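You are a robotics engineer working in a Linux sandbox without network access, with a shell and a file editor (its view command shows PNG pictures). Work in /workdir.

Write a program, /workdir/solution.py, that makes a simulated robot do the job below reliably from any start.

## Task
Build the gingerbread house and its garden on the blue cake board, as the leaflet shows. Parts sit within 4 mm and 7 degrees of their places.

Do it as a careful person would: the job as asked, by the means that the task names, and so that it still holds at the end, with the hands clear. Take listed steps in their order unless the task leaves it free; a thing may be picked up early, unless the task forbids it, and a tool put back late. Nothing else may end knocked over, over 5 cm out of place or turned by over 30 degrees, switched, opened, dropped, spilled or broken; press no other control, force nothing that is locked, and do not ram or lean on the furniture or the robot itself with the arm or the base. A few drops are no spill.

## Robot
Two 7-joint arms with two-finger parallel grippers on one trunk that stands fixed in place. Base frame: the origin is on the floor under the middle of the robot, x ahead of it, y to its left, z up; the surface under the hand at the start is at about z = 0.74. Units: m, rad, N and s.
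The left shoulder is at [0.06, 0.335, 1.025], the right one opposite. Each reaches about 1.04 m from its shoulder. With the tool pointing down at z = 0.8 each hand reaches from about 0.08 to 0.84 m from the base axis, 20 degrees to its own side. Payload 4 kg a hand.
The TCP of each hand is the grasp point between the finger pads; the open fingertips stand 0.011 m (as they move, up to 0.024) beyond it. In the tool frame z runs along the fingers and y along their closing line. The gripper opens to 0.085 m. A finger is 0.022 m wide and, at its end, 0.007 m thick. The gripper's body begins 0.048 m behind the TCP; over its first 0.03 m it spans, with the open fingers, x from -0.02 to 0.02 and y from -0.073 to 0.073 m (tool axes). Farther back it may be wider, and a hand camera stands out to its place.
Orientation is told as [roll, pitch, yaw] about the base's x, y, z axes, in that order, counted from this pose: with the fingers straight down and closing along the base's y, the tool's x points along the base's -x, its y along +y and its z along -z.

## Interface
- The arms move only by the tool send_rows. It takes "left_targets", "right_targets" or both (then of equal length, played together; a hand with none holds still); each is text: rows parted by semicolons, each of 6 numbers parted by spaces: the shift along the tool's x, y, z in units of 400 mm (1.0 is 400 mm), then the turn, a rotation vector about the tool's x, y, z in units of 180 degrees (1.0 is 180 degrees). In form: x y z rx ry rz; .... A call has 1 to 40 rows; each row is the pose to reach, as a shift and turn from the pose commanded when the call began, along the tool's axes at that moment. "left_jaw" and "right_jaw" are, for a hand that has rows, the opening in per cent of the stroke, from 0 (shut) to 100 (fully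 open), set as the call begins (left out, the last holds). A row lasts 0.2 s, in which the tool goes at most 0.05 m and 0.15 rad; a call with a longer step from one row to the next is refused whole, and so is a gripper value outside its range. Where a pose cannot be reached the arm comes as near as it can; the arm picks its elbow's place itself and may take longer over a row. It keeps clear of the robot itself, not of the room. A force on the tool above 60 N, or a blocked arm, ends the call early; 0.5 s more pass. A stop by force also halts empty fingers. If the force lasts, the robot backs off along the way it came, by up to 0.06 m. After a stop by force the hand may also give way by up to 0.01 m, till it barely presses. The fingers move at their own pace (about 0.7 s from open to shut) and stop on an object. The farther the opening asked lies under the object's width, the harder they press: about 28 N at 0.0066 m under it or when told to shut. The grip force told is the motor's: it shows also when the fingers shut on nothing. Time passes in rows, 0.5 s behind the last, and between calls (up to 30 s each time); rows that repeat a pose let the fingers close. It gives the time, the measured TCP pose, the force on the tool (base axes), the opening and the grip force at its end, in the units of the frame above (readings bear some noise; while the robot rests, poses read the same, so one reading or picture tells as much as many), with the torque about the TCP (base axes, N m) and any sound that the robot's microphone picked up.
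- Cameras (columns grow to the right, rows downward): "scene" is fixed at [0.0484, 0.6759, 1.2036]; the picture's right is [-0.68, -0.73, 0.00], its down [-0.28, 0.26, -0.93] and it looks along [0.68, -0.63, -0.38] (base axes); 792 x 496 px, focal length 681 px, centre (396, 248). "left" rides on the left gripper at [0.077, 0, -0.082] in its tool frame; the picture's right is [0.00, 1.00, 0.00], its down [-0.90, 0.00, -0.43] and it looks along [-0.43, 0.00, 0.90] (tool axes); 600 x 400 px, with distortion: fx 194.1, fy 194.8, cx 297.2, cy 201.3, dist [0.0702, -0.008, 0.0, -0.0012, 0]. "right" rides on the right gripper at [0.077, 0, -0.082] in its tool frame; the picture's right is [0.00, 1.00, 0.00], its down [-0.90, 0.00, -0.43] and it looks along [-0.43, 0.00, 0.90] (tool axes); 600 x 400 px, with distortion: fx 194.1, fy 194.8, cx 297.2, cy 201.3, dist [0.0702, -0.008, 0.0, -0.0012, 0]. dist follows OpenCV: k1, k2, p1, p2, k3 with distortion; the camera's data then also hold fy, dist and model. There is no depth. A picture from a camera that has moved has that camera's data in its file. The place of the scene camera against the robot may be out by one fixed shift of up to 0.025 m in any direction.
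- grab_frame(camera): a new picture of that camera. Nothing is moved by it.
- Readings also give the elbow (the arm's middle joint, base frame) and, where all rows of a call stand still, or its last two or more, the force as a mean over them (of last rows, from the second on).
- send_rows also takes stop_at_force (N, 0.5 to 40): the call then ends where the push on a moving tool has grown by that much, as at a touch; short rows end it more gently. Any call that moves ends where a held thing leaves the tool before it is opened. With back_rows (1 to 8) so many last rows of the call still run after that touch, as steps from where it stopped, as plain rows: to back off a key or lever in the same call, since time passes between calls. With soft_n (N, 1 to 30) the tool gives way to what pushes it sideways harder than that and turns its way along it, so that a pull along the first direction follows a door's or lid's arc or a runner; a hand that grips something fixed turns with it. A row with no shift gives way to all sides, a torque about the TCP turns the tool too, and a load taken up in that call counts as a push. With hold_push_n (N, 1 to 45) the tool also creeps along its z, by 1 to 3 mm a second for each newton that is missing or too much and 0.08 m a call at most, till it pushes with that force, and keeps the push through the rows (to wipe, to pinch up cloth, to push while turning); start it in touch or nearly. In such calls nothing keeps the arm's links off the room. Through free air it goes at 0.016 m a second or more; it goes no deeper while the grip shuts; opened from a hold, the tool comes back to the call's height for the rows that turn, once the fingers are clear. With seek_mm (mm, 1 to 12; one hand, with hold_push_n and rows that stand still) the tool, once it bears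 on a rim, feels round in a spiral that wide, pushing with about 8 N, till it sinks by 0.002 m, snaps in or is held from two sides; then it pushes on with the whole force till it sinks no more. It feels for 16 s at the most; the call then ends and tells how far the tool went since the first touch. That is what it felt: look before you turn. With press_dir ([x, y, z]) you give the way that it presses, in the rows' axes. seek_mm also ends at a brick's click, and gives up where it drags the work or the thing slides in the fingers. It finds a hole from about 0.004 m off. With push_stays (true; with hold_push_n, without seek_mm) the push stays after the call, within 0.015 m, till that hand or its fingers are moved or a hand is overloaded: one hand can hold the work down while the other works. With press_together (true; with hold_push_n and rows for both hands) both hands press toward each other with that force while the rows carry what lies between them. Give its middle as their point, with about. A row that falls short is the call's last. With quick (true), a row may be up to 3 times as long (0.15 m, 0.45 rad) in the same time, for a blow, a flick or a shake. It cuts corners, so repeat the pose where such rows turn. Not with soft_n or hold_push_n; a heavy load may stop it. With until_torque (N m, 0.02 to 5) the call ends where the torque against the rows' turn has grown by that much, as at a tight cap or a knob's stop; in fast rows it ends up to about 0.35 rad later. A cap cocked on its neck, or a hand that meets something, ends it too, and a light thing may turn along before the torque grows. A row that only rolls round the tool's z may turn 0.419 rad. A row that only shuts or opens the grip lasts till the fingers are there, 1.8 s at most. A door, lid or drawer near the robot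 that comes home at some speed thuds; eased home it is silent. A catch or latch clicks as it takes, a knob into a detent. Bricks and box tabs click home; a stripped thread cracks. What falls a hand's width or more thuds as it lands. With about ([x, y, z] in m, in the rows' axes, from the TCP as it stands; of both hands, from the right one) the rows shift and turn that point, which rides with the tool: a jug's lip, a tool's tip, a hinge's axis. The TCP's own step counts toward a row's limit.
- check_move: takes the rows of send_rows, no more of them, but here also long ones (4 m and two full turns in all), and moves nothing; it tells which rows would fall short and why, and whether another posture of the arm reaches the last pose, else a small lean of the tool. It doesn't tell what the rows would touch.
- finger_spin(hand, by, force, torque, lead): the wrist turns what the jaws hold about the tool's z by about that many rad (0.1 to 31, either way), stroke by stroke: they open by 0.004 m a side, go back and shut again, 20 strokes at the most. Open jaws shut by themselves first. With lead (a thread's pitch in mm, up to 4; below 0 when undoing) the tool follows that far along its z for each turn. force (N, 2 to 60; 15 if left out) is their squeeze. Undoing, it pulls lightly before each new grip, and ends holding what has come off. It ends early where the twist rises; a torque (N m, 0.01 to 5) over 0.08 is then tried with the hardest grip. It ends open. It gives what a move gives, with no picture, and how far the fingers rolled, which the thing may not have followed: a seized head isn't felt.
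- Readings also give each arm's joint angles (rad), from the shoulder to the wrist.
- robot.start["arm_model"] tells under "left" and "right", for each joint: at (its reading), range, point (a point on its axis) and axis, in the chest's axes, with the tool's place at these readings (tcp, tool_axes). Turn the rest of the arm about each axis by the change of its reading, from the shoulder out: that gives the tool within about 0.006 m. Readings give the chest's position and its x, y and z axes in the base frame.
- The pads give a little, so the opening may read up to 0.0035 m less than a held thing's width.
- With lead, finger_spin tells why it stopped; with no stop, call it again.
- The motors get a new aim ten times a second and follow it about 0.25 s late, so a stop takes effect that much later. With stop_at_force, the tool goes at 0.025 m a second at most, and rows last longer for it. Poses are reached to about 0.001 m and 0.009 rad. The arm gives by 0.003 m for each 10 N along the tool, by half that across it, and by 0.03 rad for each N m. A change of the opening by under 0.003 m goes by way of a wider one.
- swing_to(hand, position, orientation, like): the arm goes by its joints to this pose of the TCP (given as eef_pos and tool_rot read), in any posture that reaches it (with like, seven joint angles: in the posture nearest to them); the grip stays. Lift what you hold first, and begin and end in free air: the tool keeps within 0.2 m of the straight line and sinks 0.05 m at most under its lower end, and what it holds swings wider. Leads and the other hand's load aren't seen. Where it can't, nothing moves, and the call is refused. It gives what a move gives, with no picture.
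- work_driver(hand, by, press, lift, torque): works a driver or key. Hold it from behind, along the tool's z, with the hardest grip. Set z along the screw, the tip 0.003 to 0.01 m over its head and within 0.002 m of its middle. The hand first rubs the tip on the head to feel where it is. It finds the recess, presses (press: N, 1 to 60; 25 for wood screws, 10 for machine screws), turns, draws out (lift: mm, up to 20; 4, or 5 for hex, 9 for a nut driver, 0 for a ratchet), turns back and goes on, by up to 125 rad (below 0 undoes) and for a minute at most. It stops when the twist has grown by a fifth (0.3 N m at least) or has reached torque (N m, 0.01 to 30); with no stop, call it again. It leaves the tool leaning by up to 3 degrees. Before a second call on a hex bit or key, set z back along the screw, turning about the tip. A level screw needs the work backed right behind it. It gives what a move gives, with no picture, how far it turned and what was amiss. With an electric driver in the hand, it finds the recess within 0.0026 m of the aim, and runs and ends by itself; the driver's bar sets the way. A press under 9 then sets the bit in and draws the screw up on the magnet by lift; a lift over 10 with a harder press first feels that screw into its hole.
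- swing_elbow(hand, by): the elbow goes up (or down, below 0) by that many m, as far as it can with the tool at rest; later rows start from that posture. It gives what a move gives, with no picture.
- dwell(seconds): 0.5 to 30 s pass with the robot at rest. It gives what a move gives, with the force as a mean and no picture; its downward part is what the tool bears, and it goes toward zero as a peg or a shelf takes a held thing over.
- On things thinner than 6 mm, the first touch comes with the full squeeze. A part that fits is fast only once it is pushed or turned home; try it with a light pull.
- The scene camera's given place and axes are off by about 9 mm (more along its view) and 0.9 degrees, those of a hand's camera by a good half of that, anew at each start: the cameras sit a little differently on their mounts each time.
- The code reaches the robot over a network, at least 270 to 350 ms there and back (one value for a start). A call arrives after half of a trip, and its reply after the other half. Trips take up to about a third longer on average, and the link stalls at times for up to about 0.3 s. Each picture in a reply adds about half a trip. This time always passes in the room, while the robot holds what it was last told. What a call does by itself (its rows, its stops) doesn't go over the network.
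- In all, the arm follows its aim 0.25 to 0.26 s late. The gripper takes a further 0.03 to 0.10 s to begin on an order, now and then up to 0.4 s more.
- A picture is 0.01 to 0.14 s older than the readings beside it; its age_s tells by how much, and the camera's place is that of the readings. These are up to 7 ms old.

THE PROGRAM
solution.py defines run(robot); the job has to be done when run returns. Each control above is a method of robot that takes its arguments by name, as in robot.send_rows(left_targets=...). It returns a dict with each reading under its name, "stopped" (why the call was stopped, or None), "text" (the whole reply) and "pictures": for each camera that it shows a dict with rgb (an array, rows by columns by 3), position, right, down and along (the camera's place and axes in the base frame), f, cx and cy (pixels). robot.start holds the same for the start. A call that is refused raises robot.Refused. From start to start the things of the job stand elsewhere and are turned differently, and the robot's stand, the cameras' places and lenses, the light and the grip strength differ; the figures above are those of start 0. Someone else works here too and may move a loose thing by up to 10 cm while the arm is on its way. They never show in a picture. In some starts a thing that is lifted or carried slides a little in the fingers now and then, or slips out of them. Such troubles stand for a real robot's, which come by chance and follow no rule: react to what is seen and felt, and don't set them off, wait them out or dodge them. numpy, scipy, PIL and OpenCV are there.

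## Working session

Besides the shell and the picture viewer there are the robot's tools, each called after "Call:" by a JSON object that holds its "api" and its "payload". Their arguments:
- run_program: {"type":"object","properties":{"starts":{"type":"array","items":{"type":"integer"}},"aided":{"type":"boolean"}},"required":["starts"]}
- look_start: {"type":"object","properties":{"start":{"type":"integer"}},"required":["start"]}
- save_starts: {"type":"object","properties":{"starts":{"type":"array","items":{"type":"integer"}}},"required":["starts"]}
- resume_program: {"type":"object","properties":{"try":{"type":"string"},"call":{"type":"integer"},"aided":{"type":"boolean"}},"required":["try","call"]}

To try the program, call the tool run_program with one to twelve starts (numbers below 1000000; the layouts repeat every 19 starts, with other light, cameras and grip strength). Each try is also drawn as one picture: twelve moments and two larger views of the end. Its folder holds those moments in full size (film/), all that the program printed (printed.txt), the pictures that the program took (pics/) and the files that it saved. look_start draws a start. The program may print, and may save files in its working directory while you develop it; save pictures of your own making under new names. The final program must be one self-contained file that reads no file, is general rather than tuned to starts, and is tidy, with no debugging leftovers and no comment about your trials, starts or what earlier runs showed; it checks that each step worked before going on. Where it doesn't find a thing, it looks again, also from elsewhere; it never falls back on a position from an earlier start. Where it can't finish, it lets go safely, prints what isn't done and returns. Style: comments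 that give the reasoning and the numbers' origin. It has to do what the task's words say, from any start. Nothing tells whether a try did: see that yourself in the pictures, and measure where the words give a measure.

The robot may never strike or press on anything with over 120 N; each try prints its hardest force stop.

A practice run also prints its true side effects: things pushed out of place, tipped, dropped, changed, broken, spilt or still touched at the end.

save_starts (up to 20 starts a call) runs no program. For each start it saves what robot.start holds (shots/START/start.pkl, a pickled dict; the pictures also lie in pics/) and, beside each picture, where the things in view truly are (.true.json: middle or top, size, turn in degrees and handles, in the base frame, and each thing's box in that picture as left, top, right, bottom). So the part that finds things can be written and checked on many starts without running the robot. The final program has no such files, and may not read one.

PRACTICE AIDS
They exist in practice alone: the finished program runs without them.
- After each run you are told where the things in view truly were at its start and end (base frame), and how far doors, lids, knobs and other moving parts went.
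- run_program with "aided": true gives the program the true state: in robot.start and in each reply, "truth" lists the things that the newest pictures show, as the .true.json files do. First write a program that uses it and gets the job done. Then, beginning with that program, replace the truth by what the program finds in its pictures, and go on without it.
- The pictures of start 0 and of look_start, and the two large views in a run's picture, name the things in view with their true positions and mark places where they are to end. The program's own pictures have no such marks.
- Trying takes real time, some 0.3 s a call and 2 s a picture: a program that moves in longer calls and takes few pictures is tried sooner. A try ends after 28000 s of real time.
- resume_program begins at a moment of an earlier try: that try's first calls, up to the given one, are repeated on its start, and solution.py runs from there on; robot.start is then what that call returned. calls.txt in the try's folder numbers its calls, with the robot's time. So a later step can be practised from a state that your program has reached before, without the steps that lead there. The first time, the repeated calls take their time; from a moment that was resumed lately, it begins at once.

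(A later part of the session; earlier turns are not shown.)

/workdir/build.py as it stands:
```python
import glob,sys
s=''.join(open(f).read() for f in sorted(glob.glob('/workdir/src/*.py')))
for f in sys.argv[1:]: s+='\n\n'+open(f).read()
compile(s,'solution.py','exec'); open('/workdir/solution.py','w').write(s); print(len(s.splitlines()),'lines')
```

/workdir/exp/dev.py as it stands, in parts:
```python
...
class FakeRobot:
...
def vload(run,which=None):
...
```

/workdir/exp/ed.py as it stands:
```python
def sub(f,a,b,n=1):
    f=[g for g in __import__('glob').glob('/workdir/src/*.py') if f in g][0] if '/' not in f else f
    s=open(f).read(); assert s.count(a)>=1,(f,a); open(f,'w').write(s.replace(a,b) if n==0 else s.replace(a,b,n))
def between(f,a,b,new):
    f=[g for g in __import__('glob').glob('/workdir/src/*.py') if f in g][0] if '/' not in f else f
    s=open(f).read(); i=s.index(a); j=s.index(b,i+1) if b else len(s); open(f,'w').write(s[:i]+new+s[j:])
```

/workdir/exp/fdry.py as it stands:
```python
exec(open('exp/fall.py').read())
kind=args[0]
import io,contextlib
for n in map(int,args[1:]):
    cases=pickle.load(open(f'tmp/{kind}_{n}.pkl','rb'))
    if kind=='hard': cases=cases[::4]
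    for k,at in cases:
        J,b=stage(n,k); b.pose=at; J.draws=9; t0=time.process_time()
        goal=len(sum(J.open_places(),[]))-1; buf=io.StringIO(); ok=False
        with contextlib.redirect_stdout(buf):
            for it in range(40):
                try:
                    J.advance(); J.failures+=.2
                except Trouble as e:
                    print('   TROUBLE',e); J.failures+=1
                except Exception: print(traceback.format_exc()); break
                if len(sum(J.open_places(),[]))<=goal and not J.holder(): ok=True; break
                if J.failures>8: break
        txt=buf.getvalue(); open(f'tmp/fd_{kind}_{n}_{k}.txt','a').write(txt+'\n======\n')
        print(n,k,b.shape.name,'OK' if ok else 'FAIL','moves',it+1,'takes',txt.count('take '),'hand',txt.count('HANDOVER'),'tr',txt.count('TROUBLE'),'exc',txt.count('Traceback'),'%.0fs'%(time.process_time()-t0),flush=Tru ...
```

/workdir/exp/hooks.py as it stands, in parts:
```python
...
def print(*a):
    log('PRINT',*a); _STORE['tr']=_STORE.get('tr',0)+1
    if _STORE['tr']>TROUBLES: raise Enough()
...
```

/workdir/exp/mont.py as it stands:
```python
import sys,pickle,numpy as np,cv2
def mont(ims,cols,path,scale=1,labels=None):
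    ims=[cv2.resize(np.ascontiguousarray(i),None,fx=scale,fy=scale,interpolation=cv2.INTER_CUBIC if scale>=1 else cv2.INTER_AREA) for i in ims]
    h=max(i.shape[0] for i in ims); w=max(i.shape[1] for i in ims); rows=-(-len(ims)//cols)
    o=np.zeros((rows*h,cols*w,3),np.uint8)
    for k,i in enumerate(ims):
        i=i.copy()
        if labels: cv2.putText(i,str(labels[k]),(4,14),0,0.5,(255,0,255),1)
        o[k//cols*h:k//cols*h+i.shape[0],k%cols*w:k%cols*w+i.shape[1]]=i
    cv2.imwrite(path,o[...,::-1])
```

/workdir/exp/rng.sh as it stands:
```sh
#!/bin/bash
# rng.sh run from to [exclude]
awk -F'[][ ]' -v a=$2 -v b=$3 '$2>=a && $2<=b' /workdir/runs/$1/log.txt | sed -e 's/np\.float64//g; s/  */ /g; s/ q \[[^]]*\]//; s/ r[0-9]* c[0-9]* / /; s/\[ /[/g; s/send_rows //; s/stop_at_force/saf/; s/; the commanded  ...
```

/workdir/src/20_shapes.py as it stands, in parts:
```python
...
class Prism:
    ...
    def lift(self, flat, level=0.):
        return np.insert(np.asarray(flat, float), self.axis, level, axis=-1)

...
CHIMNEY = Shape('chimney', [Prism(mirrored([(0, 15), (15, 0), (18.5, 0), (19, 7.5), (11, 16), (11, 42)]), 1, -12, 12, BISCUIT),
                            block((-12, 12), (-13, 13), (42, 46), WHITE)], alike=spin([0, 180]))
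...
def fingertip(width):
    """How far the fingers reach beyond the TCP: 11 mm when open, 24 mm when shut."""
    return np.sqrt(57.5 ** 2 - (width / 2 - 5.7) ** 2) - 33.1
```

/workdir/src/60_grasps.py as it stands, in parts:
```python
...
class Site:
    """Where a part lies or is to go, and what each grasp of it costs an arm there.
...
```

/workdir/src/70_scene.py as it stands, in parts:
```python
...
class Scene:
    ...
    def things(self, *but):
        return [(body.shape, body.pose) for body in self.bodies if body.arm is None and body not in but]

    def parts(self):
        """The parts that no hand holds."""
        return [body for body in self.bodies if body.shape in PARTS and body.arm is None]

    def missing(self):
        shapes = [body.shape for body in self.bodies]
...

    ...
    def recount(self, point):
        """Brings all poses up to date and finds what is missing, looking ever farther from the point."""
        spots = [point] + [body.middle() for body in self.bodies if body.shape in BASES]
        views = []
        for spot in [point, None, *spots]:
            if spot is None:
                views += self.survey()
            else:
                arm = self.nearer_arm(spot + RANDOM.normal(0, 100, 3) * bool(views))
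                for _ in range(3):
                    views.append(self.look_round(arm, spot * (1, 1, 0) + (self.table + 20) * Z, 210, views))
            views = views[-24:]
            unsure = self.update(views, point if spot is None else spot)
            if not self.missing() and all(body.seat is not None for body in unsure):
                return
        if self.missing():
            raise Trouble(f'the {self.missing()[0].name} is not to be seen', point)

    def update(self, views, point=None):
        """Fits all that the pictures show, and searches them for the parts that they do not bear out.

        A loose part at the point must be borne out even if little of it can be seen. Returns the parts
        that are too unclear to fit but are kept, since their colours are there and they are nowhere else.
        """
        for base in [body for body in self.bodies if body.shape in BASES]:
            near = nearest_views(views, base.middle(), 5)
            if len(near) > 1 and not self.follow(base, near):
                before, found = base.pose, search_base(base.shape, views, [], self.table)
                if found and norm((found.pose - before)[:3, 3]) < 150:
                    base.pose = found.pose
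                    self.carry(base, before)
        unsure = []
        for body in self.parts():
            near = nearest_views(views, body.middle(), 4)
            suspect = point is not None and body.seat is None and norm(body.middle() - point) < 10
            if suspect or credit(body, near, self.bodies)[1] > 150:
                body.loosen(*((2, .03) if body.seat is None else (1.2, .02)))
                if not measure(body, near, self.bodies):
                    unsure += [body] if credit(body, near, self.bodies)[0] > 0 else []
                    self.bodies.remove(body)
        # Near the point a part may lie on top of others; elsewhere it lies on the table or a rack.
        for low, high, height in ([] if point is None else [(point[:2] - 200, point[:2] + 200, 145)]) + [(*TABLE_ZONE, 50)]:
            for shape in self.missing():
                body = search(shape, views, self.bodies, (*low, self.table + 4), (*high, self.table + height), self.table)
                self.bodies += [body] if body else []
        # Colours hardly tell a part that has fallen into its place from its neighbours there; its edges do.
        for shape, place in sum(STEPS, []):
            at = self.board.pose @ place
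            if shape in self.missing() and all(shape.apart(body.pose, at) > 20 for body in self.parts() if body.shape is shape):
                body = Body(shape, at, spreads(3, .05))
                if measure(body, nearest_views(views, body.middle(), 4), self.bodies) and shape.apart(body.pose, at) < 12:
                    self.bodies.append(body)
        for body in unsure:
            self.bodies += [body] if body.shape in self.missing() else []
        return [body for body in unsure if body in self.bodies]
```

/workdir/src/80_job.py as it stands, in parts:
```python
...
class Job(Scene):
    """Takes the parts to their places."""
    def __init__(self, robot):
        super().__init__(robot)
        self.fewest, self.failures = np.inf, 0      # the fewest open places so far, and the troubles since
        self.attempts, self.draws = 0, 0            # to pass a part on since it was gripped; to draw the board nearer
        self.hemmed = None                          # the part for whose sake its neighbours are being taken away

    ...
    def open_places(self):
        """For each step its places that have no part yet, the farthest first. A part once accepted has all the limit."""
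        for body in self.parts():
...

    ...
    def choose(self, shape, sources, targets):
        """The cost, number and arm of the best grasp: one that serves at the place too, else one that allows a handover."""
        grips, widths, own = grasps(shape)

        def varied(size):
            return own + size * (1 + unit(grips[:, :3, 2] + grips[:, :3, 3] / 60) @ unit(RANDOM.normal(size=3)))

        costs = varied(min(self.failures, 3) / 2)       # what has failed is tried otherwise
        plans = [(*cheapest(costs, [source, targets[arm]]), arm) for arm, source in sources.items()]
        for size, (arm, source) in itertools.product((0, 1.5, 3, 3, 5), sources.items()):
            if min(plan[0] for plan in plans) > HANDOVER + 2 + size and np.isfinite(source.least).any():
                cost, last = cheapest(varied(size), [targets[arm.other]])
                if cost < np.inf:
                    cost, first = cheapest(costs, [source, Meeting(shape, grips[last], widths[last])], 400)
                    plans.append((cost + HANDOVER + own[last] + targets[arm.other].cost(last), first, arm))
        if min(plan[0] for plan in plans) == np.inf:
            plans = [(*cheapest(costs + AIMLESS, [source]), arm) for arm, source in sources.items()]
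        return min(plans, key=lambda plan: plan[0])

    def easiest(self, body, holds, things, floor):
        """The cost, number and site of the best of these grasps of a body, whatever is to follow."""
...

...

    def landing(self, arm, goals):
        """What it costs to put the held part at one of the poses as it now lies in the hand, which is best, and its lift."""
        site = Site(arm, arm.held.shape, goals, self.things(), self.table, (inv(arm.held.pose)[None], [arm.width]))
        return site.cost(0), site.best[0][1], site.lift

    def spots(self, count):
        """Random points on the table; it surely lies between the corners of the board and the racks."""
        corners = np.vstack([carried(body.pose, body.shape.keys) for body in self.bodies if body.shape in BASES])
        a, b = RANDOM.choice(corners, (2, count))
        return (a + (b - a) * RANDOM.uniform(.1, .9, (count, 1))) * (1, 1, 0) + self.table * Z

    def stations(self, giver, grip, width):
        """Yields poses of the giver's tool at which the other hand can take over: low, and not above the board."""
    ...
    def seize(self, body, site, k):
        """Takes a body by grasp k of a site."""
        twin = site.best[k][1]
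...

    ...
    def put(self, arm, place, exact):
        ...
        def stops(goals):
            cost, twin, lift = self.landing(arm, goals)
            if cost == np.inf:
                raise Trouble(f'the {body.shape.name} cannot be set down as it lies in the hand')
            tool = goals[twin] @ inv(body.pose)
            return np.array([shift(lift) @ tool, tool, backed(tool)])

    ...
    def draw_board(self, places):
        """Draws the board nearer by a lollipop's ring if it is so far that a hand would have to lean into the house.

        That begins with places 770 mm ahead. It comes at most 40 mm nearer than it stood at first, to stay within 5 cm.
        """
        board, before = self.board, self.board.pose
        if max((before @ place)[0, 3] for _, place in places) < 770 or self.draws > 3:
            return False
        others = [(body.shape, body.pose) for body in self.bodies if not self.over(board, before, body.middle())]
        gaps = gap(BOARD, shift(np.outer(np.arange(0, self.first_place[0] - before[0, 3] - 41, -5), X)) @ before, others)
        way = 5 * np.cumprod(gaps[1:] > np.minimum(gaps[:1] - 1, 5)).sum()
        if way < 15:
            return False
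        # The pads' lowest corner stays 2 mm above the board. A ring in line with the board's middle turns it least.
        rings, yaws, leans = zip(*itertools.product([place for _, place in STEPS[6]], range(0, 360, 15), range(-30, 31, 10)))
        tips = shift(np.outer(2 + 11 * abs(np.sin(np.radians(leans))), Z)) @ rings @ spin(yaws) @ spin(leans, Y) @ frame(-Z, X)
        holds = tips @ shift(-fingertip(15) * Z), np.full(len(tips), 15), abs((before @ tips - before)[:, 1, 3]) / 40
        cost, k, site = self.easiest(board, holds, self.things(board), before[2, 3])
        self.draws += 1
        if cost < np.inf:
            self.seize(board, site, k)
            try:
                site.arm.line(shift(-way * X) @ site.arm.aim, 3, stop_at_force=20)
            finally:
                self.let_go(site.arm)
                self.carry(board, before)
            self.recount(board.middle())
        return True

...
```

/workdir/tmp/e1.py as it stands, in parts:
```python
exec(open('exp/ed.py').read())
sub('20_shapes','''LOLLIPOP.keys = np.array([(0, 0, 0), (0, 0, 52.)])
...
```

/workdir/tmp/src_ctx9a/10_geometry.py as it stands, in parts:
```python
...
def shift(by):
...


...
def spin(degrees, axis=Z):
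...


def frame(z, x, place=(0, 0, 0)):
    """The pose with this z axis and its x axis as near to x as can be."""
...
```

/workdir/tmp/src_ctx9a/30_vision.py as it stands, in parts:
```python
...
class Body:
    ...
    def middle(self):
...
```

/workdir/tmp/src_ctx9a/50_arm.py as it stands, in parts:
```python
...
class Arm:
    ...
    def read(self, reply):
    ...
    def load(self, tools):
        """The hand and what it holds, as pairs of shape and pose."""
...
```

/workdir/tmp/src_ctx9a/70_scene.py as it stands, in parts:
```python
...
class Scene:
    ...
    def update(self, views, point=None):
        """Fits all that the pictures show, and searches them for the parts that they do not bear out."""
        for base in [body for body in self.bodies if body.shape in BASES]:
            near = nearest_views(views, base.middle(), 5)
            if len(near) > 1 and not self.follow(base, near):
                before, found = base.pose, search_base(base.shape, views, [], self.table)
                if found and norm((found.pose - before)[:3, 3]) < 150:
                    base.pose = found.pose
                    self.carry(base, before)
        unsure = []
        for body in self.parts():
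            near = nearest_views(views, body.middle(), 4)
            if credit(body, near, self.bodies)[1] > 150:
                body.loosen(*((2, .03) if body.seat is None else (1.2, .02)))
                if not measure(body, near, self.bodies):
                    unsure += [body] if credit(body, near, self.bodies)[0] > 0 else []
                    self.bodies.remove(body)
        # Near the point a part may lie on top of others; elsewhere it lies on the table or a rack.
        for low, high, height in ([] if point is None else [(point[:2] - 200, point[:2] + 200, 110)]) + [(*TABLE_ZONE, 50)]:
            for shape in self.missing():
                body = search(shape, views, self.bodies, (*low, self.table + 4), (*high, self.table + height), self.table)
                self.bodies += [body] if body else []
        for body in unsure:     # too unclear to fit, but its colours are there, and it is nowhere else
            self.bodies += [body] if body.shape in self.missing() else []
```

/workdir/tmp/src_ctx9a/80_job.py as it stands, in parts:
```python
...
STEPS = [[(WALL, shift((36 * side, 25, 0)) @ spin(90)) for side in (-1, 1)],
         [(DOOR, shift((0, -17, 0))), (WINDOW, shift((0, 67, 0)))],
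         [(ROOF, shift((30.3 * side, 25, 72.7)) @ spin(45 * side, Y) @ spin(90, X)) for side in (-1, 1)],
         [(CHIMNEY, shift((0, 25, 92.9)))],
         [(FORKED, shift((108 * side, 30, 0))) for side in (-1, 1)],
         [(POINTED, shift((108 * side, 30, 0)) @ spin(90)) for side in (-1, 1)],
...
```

```bash
cd /workdir && cat > tmp/e.py <<'EOF'
exec(open('exp/ed.py').read())
f='src/80_job.py'
between(f,"    def landing(","    def spots(",'''    def landing(self, arm, goals):
        """What it costs to put the held part at one of the poses as it now lies in the hand, the best pose and its lift.

        Where the hand has no room otherwise, the part goes in 2 degrees aslant; all slots have that much play.
        """
        for poses in (goals, np.concatenate([goals @ spin(lean, X) for lean in (-2, 2)])):
            site = Site(arm, arm.held.shape, poses, self.things(), self.table, (inv(arm.held.pose)[None], [arm.width]))
            if site.cost(0) < np.inf:
                break
        return site.cost(0), poses[site.best[0][1]], site.lift

''')
sub(f,"cost, twin, lift = self.landing(arm, goals)","cost, goal, lift = self.landing(arm, goals)")
sub(f,"tool = goals[twin] @ inv(body.pose)","tool = goal @ inv(body.pose)")
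sub(f,"        self.attempts, self.draws = 0, 0            # to pass a part on since it was gripped; to draw the board nearer\n",
"        self.attempts = 0                           # to pass a part on since it was gripped\n        self.draws = []                             # how far left of its middle the board was gripped to draw it\n")
sub(f,"or self.draws > 3:","or len(self.draws) > 3:")
between(f,"        # The pads' lowest corner stays 2 mm","        if cost < np.inf:\n            self.seize(board",'''        # The pads' lowest corner stays 2 mm above the board. Drawn by a ring far beside its middle
        # the board turns, so it then comes half the way by each ring.
        rings, yaws, leans = zip(*itertools.product([place for _, place in STEPS[6]], range(0, 360, 15), range(-30, 31, 10)))
        tips = shift(np.outer(2 + 11 * abs(np.sin(np.radians(leans))), Z)) @ rings @ spin(yaws) @ spin(leans, Y) @ frame(-Z, X)
        sides = (before @ tips - before)[:, 1, 3]
        holds = tips @ shift(-fingertip(15) * Z), np.full(len(tips), 15), abs(sides + sum(self.draws)) / 40
        cost, k, site = self.easiest(board, holds, self.things(board), before[2, 3])
        self.draws.append(sides[k])
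        way = way if abs(sides[k]) < 50 else min(way, 25)
''')
sub('exp/fdry.py',"J.draws=9","J.draws=[0]*9")
EOF
python tmp/e.py; bash exp/dall.sh 17 2; grep -h -A1 "cake" tmp/d17.txt tmp/d2.txt | cut -c1-120;  f() { echo "== $1"; W=170 bash exp/rng.sh 015_start$1 $2 $3 'pic |follow|recount done|ROOM' | grep -v -E '\] \. (left|right) [0-9]+ [\[{]'; }; f 10 880 1100 | grep -v -E 'measure (wall|door|window|forked|pointed|roof|chim|fence|ball|gate)'
```

```text
d17.txt:      choose 31.4 right 11.3s
d17.txt:== done 17 True calls 335 rows 2163 pics 134 cpu 77 MB 280
d2.txt:      choose 9.3 right 8.3s
d2.txt:      choose 15.0 right 10.2s
d2.txt:      choose 14.4 right 4.5s
d2.txt:== done 2 True calls 318 rows 2010 pics 129 cpu 90 MB 287
   take left cake board w15 at [ 79. -31.  28.] z [ 0.04 -0.17 -0.98] y [-1.  -0.3  0. ] lean 10 wider 0 
   take left cake board w15 at [-78. -27.  29.] z [-0.09 -0.33 -0.94] y [-1.   0.3  0. ] lean 20 wider 0 
      choose 0.1 left 0.3s
--
   take left cake board w15 at [ 80. -35.  26.] z [ 0.  0. -1.] y [ 0.3 -1.   0. ] lean 0 wider 0 
      choose 0.3 left 0.2s
== 10
[888 s1363] measure lollipop True [140] moved [-0.2 -0.1 0.4 0.2 0.3 -0.2] blur 1.21 fit 117 0.95 credit 0.95 522 (0.8s)
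[893 s1372] take got 22.6 (2.7s)
[894 s1374] PUT right lollipop [-80. -35. 0.]
[907 s1394] measure lollipop True [141, 142] moved [0.6 -1.3 -0.4 -0.4 -1. 0. ] blur 1.49 fit 184 0.76 credit 1.00 713 (2.0s)
[912 s1402] measure lollipop True [141, 142, 143] moved [0.7 -1. -0.8 0.3 -1.4 0.6] blur 1.09 fit 277 0.82 credit 1.04 771 (2.3s)
[921 s1417] measure lollipop True [141, 142, 143, 144] moved [0.7 -1.1 -1.1 0.7 -1.9 0.6] blur 0.88 fit 330 0.84 credit 1.03 772 (2.8s)
[921 s1417] PRINT Trouble: the lollipop cannot be set down as it lies in the hand.
[922 s1425] choose lollipop 6.7 left (5.6s)
[922 s1425] PUT right lollipop [-80. -35. 0.]
[930 s1441] measure lollipop True [145, 146] moved [0.3 -0.7 0.2 -0.4 -0.2 0.4] blur 0.87 fit 187 0.81 credit 1.10 682 (1.8s)
[941 s1458] measure lollipop True [145, 146, 147] moved [0.9 -0.3 0.4 -1. 0.2 0.2] blur 0.68 fit 280 0.77 credit 1.10 982 (2.1s)
[949 s1472] measure lollipop True [148, 149] moved [1.3 -0.6 0.9 -1.1 -1.2 1.5] blur 4.41 fit 140 0.71 credit 0.90 294 (1.8s)
[952 s1478] measure lollipop True [148, 149, 150] moved [4.8 -2.2 1.7 -3.5 -4.4 4. ] blur 3.25 fit 190 0.76 credit 1.00 366 (2.3s)
[955 s1484] measure lollipop True [148, 149, 150, 151] moved [1. -0. 0.3 -0.2 -1.1 1. ] blur 3.19 fit 275 0.75 credit 0.98 469 (2.7s)
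[960 s1494] measure lollipop True [148, 149, 150, 151, 152] moved [0.2 -0.1 0.1 -0.1 -0.4 0.6] blur 1.25 fit 339 0.78 credit 0.98 577 (3.5s)
[961 s1499] RELEASE lollipop 0.22 [-0.2 0. -0.3 -0.3 -0.6 0.8]
[966 s1504] measure lollipop True [153, 154] moved [0.1 -0.3 0. 1.3 -0.7 0. ] blur 1.24 fit 194 0.89 credit 1.52 185 (1.6s)
[966 s1504] put SITS lollipop 0.44 [-0.1 -0.3 -0.3 1. -1.3 0.9] (24.0s)
[966 s1504] choose lollipop 8.1 right (14.4s)
[966 s1504] TAKE right lollipop w23.1 at [-2. -19. 63.] z [0.1 0.87 -0.49] y [-1. 0. -0.1] lean 31 wider ((0.0),) [544. -188. 752.]
[977 s1537] measure lollipop True [156] moved [-1.1 -0.3 -0.5 -0.1 0.4 -0.1] blur 1.25 fit 120 0.98 credit 1.33 501 (0.7s)
[982 s1546] take got 23.7 (2.5s)
[983 s1548] PUT right lollipop [80. -35. 0.]
[995 s1566] measure lollipop True [157, 158] moved [-0.8 1.8 0.1 2.2 0.6 0.7] blur 0.63 fit 191 0.80 credit 2.28 12 (1.7s)
[1001 s1577] measure lollipop True [159, 160] moved [0.2 -0.1 0.2 -0.4 -0.4 0.4] blur 0.72 fit 151 0.76 credit 1.31 80 (1.6s)
[1002 s1580] RELEASE lollipop 0.36 [-1.1 -0.2 0.1 -0.5 -0.3 0.2]
[1007 s1585] measure lollipop True [161, 162] moved [1.4 1.4 0.7 6.5 -1.8 0. ] blur 0.72 fit 180 0.96 credit 1.16 244 (1.4s)
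[1017 s1604] measure lollipop True [161, 162, 163] moved [-0.2 -0.5 -0.2 0.4 0.5 -0.5] blur 0.64 fit 259 0.85 credit 1.07 990 (2.3s)
[1017 s1604] PRINT Trouble: the lollipop does not sit.
[1017 s1604] RECOUNT [540. 1. 785.]
[1038 s1634] measure lollipop True [166, 164, 165] moved [0.5 0.7 -0.9 1.2 0. 0.1] blur 1.26 fit 250 0.88 credit 1.04 397 (2.2s)
[1049 s1663] measure lollipop True [167] moved [-0.5 -1.6 0.1 -1.2 0.4 -0. ] blur 3.35 fit 83 0.93 credit 1.05 898 (1.0s)
[1054 s1670] measure lollipop True [167, 168] moved [-1.4 -1.4 0.3 -1. 1.1 -0.1] blur 0.76 fit 179 0.84 credit 1.05 896 (1.6s)
[1054 s1670] choose lollipop 1.2 left (0.6s)
[1062 s1684] TAKE left lollipop w23.1 at [-1. -0. 63.] z [0.13 0. -0.99] y [1. -0. 0.1] lean 10 wider ((0.0),) [540. 0. 784.]
[1071 s1696] measure lollipop True [170] moved [0.1 0.2 -0.1 -0. 0.1 -0.1] blur 1.43 fit 77 0.96 credit 0.98 903 (0.8s)
[1079 s1708] take got 23.4 (2.6s)
[1080 s1711] PUT left lollipop [80. -35. 0.]
[1089 s1722] measure lollipop True [171, 172] moved [0.7 -0. -0.5 1.4 -0.2 -0.3] blur 1.01 fit 135 0.67 credit 1.02 1464 (2.3s)
[1094 s1731] measure lollipop True [171, 172, 173] moved [0.6 0.3 0.1 1. -0.3 -0.5] blur 0.59 fit 202 0.34 credit 1.02 1510 (4.1s)
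[1094 s1731] audit [171, 172, 173] [('window gable', -0.16, 338)]
```

```bash
cd /workdir && cat > exp/chk.py <<'EOF'
"""chk.py RUN...: last true places seen (aided runs) against the leaflet's places; or stdin lines 'label: b x y z yaw, w x y z yaw, ...'"""
import sys,glob,pickle,numpy as np
P={'w':[(-36,25,28,90),(36,25,28,90)],'d':[(0,-17,49,0)],'i':[(0,67,49,0)],'r':[(-36,25,79,0),(36,25,79,0)],'c':[(0,25,115,0)],'k':[(-108,30,32,0),(108,30,32,0)],'p':[(-108,30,47,90),(108,30,47,90)],'l':[(-80,-35,32,None),(80,-35,32,None)],'g':[(0,-80,22.5,0)],'f':[(-90,-80,18,0),(90,-80,18,0)]}
K={'board':'b','wall':'w','door':'d','window':'i','roof':'r','chimney':'c','forked':'k','pointed':'p','lollipop':'l','gate':'g','fence':'f'}
def chk(label,T):
    b=[t for t in T if t[0]=='b'][0]; a=np.radians(b[4]); out=[]
    for k,x,y,z,yaw in T:
        if k=='b': continue
        d=np.array([x-b[1],y-b[2]]); q=np.array([d@(np.cos(a),np.sin(a)),d@(-np.sin(a),np.cos(a)),z-752])
        p=min(P[k],key=lambda p:np.linalg.norm(q-p[:3])); e=np.linalg.norm(q-p[:3]); r=0 if p[3] is None else abs((yaw-b[4]-p[3]+90)%180-90)
        out.append((e,r,k))
    print(label,len(out),'parts; worst mm',' '.join('%s%.1f'%(k,e) for e,r,k in sorted(out)[::-1][:4]),'; lollipops',' '.join('%.1f'%e for e,r,k in out if k=='l'),'; worst deg %d'%max(r for e,r,k in out))
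for run in sys.argv[1:]:
    T=pickle.load(open(sorted(glob.glob(f'runs/{run}/v[0-9]*.pkl'))[-1],'rb'))['truth']
    chk(run,[(v,*np.array(t['centre'])*1000,t['yaw']) for t in T for k,v in K.items() if k in t['name'] and 'cutting' not in t['name']])
if not sys.argv[1:]:
    for l in sys.stdin:
        if ':' in l: n,s=l.split(':'); chk(n,[(x.split()[0],*map(float,x.split()[1:])) for x in s.split(',')])
EOF
python exp/chk.py 015_start{40,55,8,10,11,14}
```

```text
015_start40 15 parts; worst mm g1.7 p1.3 r0.9 d0.8 ; lollipops 0.7 0.8 ; worst deg 0
015_start55 15 parts; worst mm f1.8 f1.6 g1.5 r1.2 ; lollipops 0.5 0.7 ; worst deg 1
015_start8 15 parts; worst mm r1.3 p1.3 f1.2 r1.2 ; lollipops 0.4 0.8 ; worst deg 1
015_start10 15 parts; worst mm p1.8 f1.7 r1.4 d1.2 ; lollipops 0.7 0.7 ; worst deg 1
015_start11 15 parts; worst mm l2.3 k1.6 p1.5 k1.5 ; lollipops 2.3 1.4 ; worst deg 1
015_start14 15 parts; worst mm f1.9 r1.9 g1.6 p1.6 ; lollipops 1.0 0.5 ; worst deg 1
```

```bash
cd /workdir && cat > tmp/t.py <<'EOF'
exec(open('exp/dev.py').read())
def test(run,vs,point):
    A,V=vload(run,vs); J=Job(FakeRobot(pickle.load(open(f'runs/{run}/lens.pkl','rb')))); J.bodies=V[vs[-1]].bodies; J.board=J.bodies[0]; J.table=740; J.open_places()
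    m=[s.name for s in J.missing()]; t=time.time(); u=J.update(list(V.values()),np.array(point,float))
    print(run,m,[s.name for s in J.missing()],[b.shape.name for b in u],[(b.middle().round()) for b in J.bodies if b.shape is CHIMNEY],[s.name for s,_ in sum(J.open_places(),[])][:2],'%.0fs'%(time.time()-t))
test('015_start40',[96,97,98],(693,54,899))
test('015_start40',[131,132,133],(656,64,789))
test('015_start40',[136,137,138],(656,64,789))
test('015_start55',[40,41,42],(654,312,906))
EOF
OMP_NUM_THREADS=1 python tmp/t.py; python build.py exp/hooks.py; cp -r src tmp/src_run016
```

```text
015_start40 ['chimney'] [] [] [array([693.,  53., 868.])] ['forked tree half', 'forked tree half'] 13s
015_start40 [] [] ['forked tree half'] [array([781.,  47., 772.])] ['chimney', 'forked tree half'] 16s
015_start40 [] [] [] [array([780.,  47., 772.])] ['chimney', 'forked tree half'] 9s
015_start55 ['wall'] [] [] [array([578., -55., 764.])] ['wall', 'door gable'] 8s
2396 lines
```

```bash
cd /workdir && cat > tmp/e.py <<'EOF'
exec(open('exp/ed.py').read())
f='src/70_scene.py'
sub(f,'''            unsure = self.update(views, point if spot is None else spot)
            if not self.missing() and all(body.seat is not None for body in unsure):
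''','''            if self.update(views, point if spot is None else spot):
''')
sub(f,'''        A loose part at the point must be borne out even if little of it can be seen. Returns the parts
        that are too unclear to fit but are kept, since their colours are there and they are nowhere else.
''','''        A loose part at the point must be borne out even if little of it can be seen. Returns whether
        that is so and no part is missing.
''')
sub(f,'''        unsure = []
''','''        unsure = []
        suspects = [body for body in self.parts() if point is not None and body.seat is None and norm(body.middle() - point) < 10]
''')
sub(f,'''            suspect = point is not None and body.seat is None and norm(body.middle() - point) < 10
            if suspect or credit''','''            if body in suspects or credit''')
sub(f,'''        for body in unsure:
            self.bodies += [body] if body.shape in self.missing() else []
        return [body for body in unsure if body in self.bodies]
''','''        for body in unsure:     # too unclear to fit, but its colours are there, and it is nowhere else
            self.bodies += [body] if body.shape in self.missing() else []
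        return not self.missing() and not any(body in unsure and body in self.bodies for body in suspects)
''')
EOF
python tmp/e.py; sed -i 's/\[b.shape.name for b in u\]/u/' tmp/t.py; OMP_NUM_THREADS=1 python tmp/t.py; python build.py exp/hooks.py; rm -rf tmp/src_run016; cp -r src tmp/src_run016; df -h /workdir | tail -1
```

```text
015_start40 ['chimney'] [] True [array([693.,  53., 868.])] ['forked tree half', 'forked tree half'] 12s
015_start40 [] [] True [array([781.,  47., 772.])] ['chimney', 'forked tree half'] 15s
015_start40 [] [] True [array([780.,  47., 772.])] ['chimney', 'forked tree half'] 9s
015_start55 ['wall'] [] True [array([578., -55., 764.])] ['wall', 'door gable'] 8s
2395 lines
/dev/vda        252G  7.0G   75G   9% /
```

```bash
cd /workdir && ls && cat exp/hooks.py && wc -l src/* solution.py
```

```text
build.py
exp
pics
runs
shots
solution.py
src
start0
tmp
# ---- practice hooks
import time, pickle, os, traceback, resource, functools
np.set_printoptions(suppress=True,linewidth=220,precision=2)
_F=None; _T0=time.time(); _N=[0,0,0.]; _STORE={}
def log(*a):
    global _F
    _F=_F or open('log.txt','w')
    _F.write('[%d r%.0f c%.0f s%.0f] '%(_N[0],time.time()-_T0,time.process_time(),_N[2])+' '.join(map(str,a))+'\n'); _F.flush()
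class Enough(BaseException): pass
def print(*a):
    log('PRINT',*a); _STORE['tr']=_STORE.get('tr',0)+1
    if _STORE['tr']>TROUBLES: raise Enough()
TROUBLES,MINUTES=14,100
def ps(m): return '%s z%s x%s'%(m[:3,3].round(1),m[:3,2],m[:3,0])
def tw(m): return (twist(m)*np.repeat((1,57.3),3)).round(1)
def _chk(h,k):
    j=_STORE['job']; a=j.arms[h=='right']; P=a.aim@untwist(np.array([x.split() for x in k[h+'_targets'].split(';')],float)*np.repeat((400,np.pi),3))
    log('ROOM',a.room(P,j.things(),j.table).round().T.tolist(),'elbow off',[norm(x.elbow-x.bones(x.tool)[0]).round() for x in j.arms],a.joints)
    pickle.dump((h,P,[(x.tool,x.joints,x.elbow) for x in j.arms]),open('chk%d.pkl'%_N[0],'wb'))
class Spy:
    def __init__(s,r): s.r=r; s.start=r.start; s.Refused=r.Refused
    def __getattr__(s,n):
        def f(**k):
            if time.time()-_T0>60*MINUTES: raise Enough()
            r=getattr(s.r,n)(**k); _N[0]+=1; _N[2]=r.get('time',_N[2])
            h=k.get('hand') or k.get('camera') or ('left' if 'left_targets' in k else 'right')
            if n=='grab_frame': _STORE['truth']=r.get('truth')
            elif n=='check_move':
                if str(r.get(h+' hand would fall short')).startswith('row'): log('CHECK',r['text']); _chk(h,k)
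            else:
                snd=[l for l in r['text'].split('\n') if 'sound' in l.lower() or 'thud' in l]
                log('   .',n,h,str(k.get(h+'_targets','')).count(';')+1,{a:np.round(b,2).tolist() for a,b in k.items() if 'targets' not in a and a!='hand'} or '',np.array(r[h+'_eef_pos'])*1000,'q',np.array(r[h+'_joint angles']),'F',r[h+'_ft_force'],'w',r[h+'_width'],(r['stopped'] or '')[-150:],snd or '')
            return r
        return f
_pic=Arm.picture
def _picture(s):
    v=_pic(s); v.n=_N[1]; _N[1]+=1
    pickle.dump(dict(arm=s.name,tools={a.name:t for a,t in v.tools.items()},widths={a.name:a.width for a in v.tools},rgb=v.rgb,mounts={a.name:a.mount.pose for a in v.tools},white=np.nanmedian(s.whites,axis=0),truth=_STORE.get('truth'),
        bodies=snap()),open('v%03d.pkl'%v.n,'wb'))
    log('  pic',v.n,s.name); return v
Arm.picture=_picture
def snap():
    j=_STORE['job']; return [(b.shape.name,b.pose,b.arm and b.arm.name,b.shape.box) for b in j.bodies]
def save_state():
    j=_STORE['job']
    pickle.dump(dict(bodies=snap(),doubts=[b.doubt for b in j.bodies],table=j.table,mounts={a.name:a.mount.pose for a in j.arms},whites={a.name:a.whites for a in j.arms},bias={a.name:a.bias for a in j.arms},n=list(_N),lens=_STORE['lens']),open('state%04d.pkl'%_N[0],'wb'))
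def begin(robot,cls,state=None):
    r=Spy(robot)
    if state:
        p=pickle.load(open(state,'rb')); r.start=dict(r.start); r.start['pictures']=p['lens']; r.start.setdefault('chest position',[0,0,1.025]); _N[:]=p['n']
    j=_STORE['job']=cls(r); _STORE['lens']={h:{k:(v if k!='rgb' else np.zeros((400,600,0))) for k,v in r.start['pictures'][h].items()} for h in('left','right')}
    pickle.dump(_STORE['lens'],open('lens.pkl','wb'))
    if state:
        A={a.name:a for a in j.arms}; named={s.name:s for s in PARTS+[BOARD,RACK,TRAY]}
        for h,a in A.items(): a.mount.pose=p['mounts'][h]; a.whites=p['whites'][h]; a.bias=p['bias'][h]; a.read(r.start)
        for (name,at,arm,box),d in zip(p['bodies'],p['doubts']):
            b=leaflet(at,box[1,1]) if name=='leaflet' else Body(named[name],at,d)
            if arm: b.arm=A[arm]; A[arm].held=b
            j.bodies.append(b)
        j.board=j.bodies[0]; j.first_place=j.board.pose[:3,3]+40*X; j.table=p['table']; j.known=True
    return j
def finish():
    j=_STORE['job']
    log('SEATS',[(b.shape.name[:6],round(float(j.misfit(b,b.seat)),2)) for b in j.parts() if b.seat is not None])
    log('END; open',[s.name for s,_ in sum(j.open_places(),[])],'memory MB',resource.getrusage(0).ru_maxrss//1024); pickle.dump(dict(bodies=snap(),table=j.table,mounts={a.name:a.mount.pose for a in j.arms}),open('end.pkl','wb'))
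def wrap(cls,name,show=lambda a,r:'',before=None):
    f=getattr(cls,name) if cls else globals()[name]
    def g(*a,**k):
        t=time.process_time()
        if before: before(a)
        r=f(*a,**k)
        m=show(a,r)
        if m is not None: log(name,*(m if isinstance(m,tuple) else (m,)),'(%.1fs)'%(time.process_time()-t))
        return r
    setattr(cls,name,g) if cls else globals().__setitem__(name,g)
wrap(None,'search',lambda a,r:(a[0].name,r and ps(r.pose)))
wrap(None,'search_base',lambda a,r:(a[0].name,r and ps(r.pose)))
wrap(None,'find_leaflet',lambda a,r:(len(a[0]),r and (ps(r.pose),r.shape.box[1,1])))
wrap(Scene,'calibrate',lambda a,r:(r,ps(a[0].board.pose),[twist(inv(MOUNT)@x.mount.pose)*np.repeat((1,1000),3) for x in a[0].arms]))
wrap(Arm,'route',lambda a,r:None if r else (a[0].name,'NONE',ps(a[1])))
wrap(None,'fit',lambda a,r:_STORE.__setitem__('fit',r))
wrap(None,'measure',lambda a,r:(a[0].shape.name,r,[v.n for v in a[1]],'moved',tw(inv(_STORE['was'])@a[0].pose),'blur %.2f'%blur_of(a[0].shape,a[0].doubt),'fit %d %.2f'%_STORE['fit'][0],'credit %.2f %d'%credit(a[0],a[1],a[2])),lambda a:_STORE.__setitem__('was',a[0].pose))
wrap(Scene,'follow',lambda a,r:(a[1].shape.name,r,[v.n for v in a[2]],'moved',tw(inv(_STORE['was'])@a[1].pose),np.array(_STORE['fit']).ravel()),lambda a:_STORE.__setitem__('was',a[1].pose))
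def _aud(a):
    c=[(credit(b,a[1],a[0].bodies),b.shape.name) for b in a[0].parts()]; c=[(n,round(float(x),2),int(y)) for (x,y),n in c if x<.15 and y>100]
    if c: log('audit',[v.n for v in a[1]],c)
wrap(Scene,'audit',lambda a,r:None,_aud)
wrap(Job,'choose',lambda a,r:(a[1].name,'%.1f'%r[0],r[2].name))
wrap(Job,'take',lambda a,r:('got %.1f'%a[1].width),lambda a:log('TAKE',a[1].name,a[2].shape.name,'w%.1f'%a[4],'at',a[3][:3,3].round(),'z',a[3][:3,2],'y',a[3][:3,1].round(1),'lean %.0f'%np.degrees(np.arccos(-(a[2].place()@a[3])[2,2])),'wider',a[5:6],'HANDOVER' if a[2].arm else '',a[2].middle().round()))
def _mis(a):
    j=a[0]; b=a[1].held
    if b.arm is a[1] and b.shape is not BOARD:
        pl=min((p for st in STEPS for s,p in st if s is b.shape),key=lambda p:j.misfit(b,p)); _STORE['put']=b,pl; log('RELEASE',b.shape.name,_err(j,b,pl))
def _err(j,b,pl):
    e=inv(j.board.pose@pl@b.shape.alike)@b.place(); e=e[np.argmin(norm(twist(e)[:,3:],axis=1))]; return '%.2f %s'%(j.misfit(b,pl),tw(e))
wrap(Job,'let_go',lambda a,r:None,_mis)
wrap(Job,'put',lambda a,r:None if a[1].held or not a[3] else ('SITS',_STORE['put'][0].shape.name,_err(a[0],*_STORE['put'])),lambda a:log('PUT',a[1].name,a[1].held.shape.name,a[2][:3,3]))
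wrap(Job,'advance',lambda a,r:None,lambda a:(a[0].arms[0].call('dwell',seconds=.5) if os.environ.get('X') else None,save_state()))
wrap(Job,'draw_board',lambda a,r:ps(a[0].board.pose) if r else None)
wrap(Job,'easiest',lambda a,r:(a[1].shape.name,len(a[2][0]),'%.1f'%r[0],r[2].arm.name))
wrap(Job,'hemmer',lambda a,r:(r and r.shape.name,))
wrap(Job,'aside',lambda a,r:(a[1].shape.name,ps(a[0].board.pose@r)))
wrap(Arm,'swing',lambda a,r:(a[0].name,a[0].joints))
wrap(Job,'recount',lambda a,r:'done',lambda a:log('RECOUNT',a[1].round()))
def run(robot,state=None):
    j=begin(robot,Job,state)
    try:
        j.build(); j.finish()
    except BaseException: log(traceback.format_exc())
    finish()
    30 src/00_head.py
    96 src/10_geometry.py
   331 src/20_shapes.py
   285 src/30_vision.py
   274 src/40_search.py
   284 src/50_arm.py
   211 src/60_grasps.py
   291 src/70_scene.py
   481 src/80_job.py
  2395 solution.py
  4678 total
```

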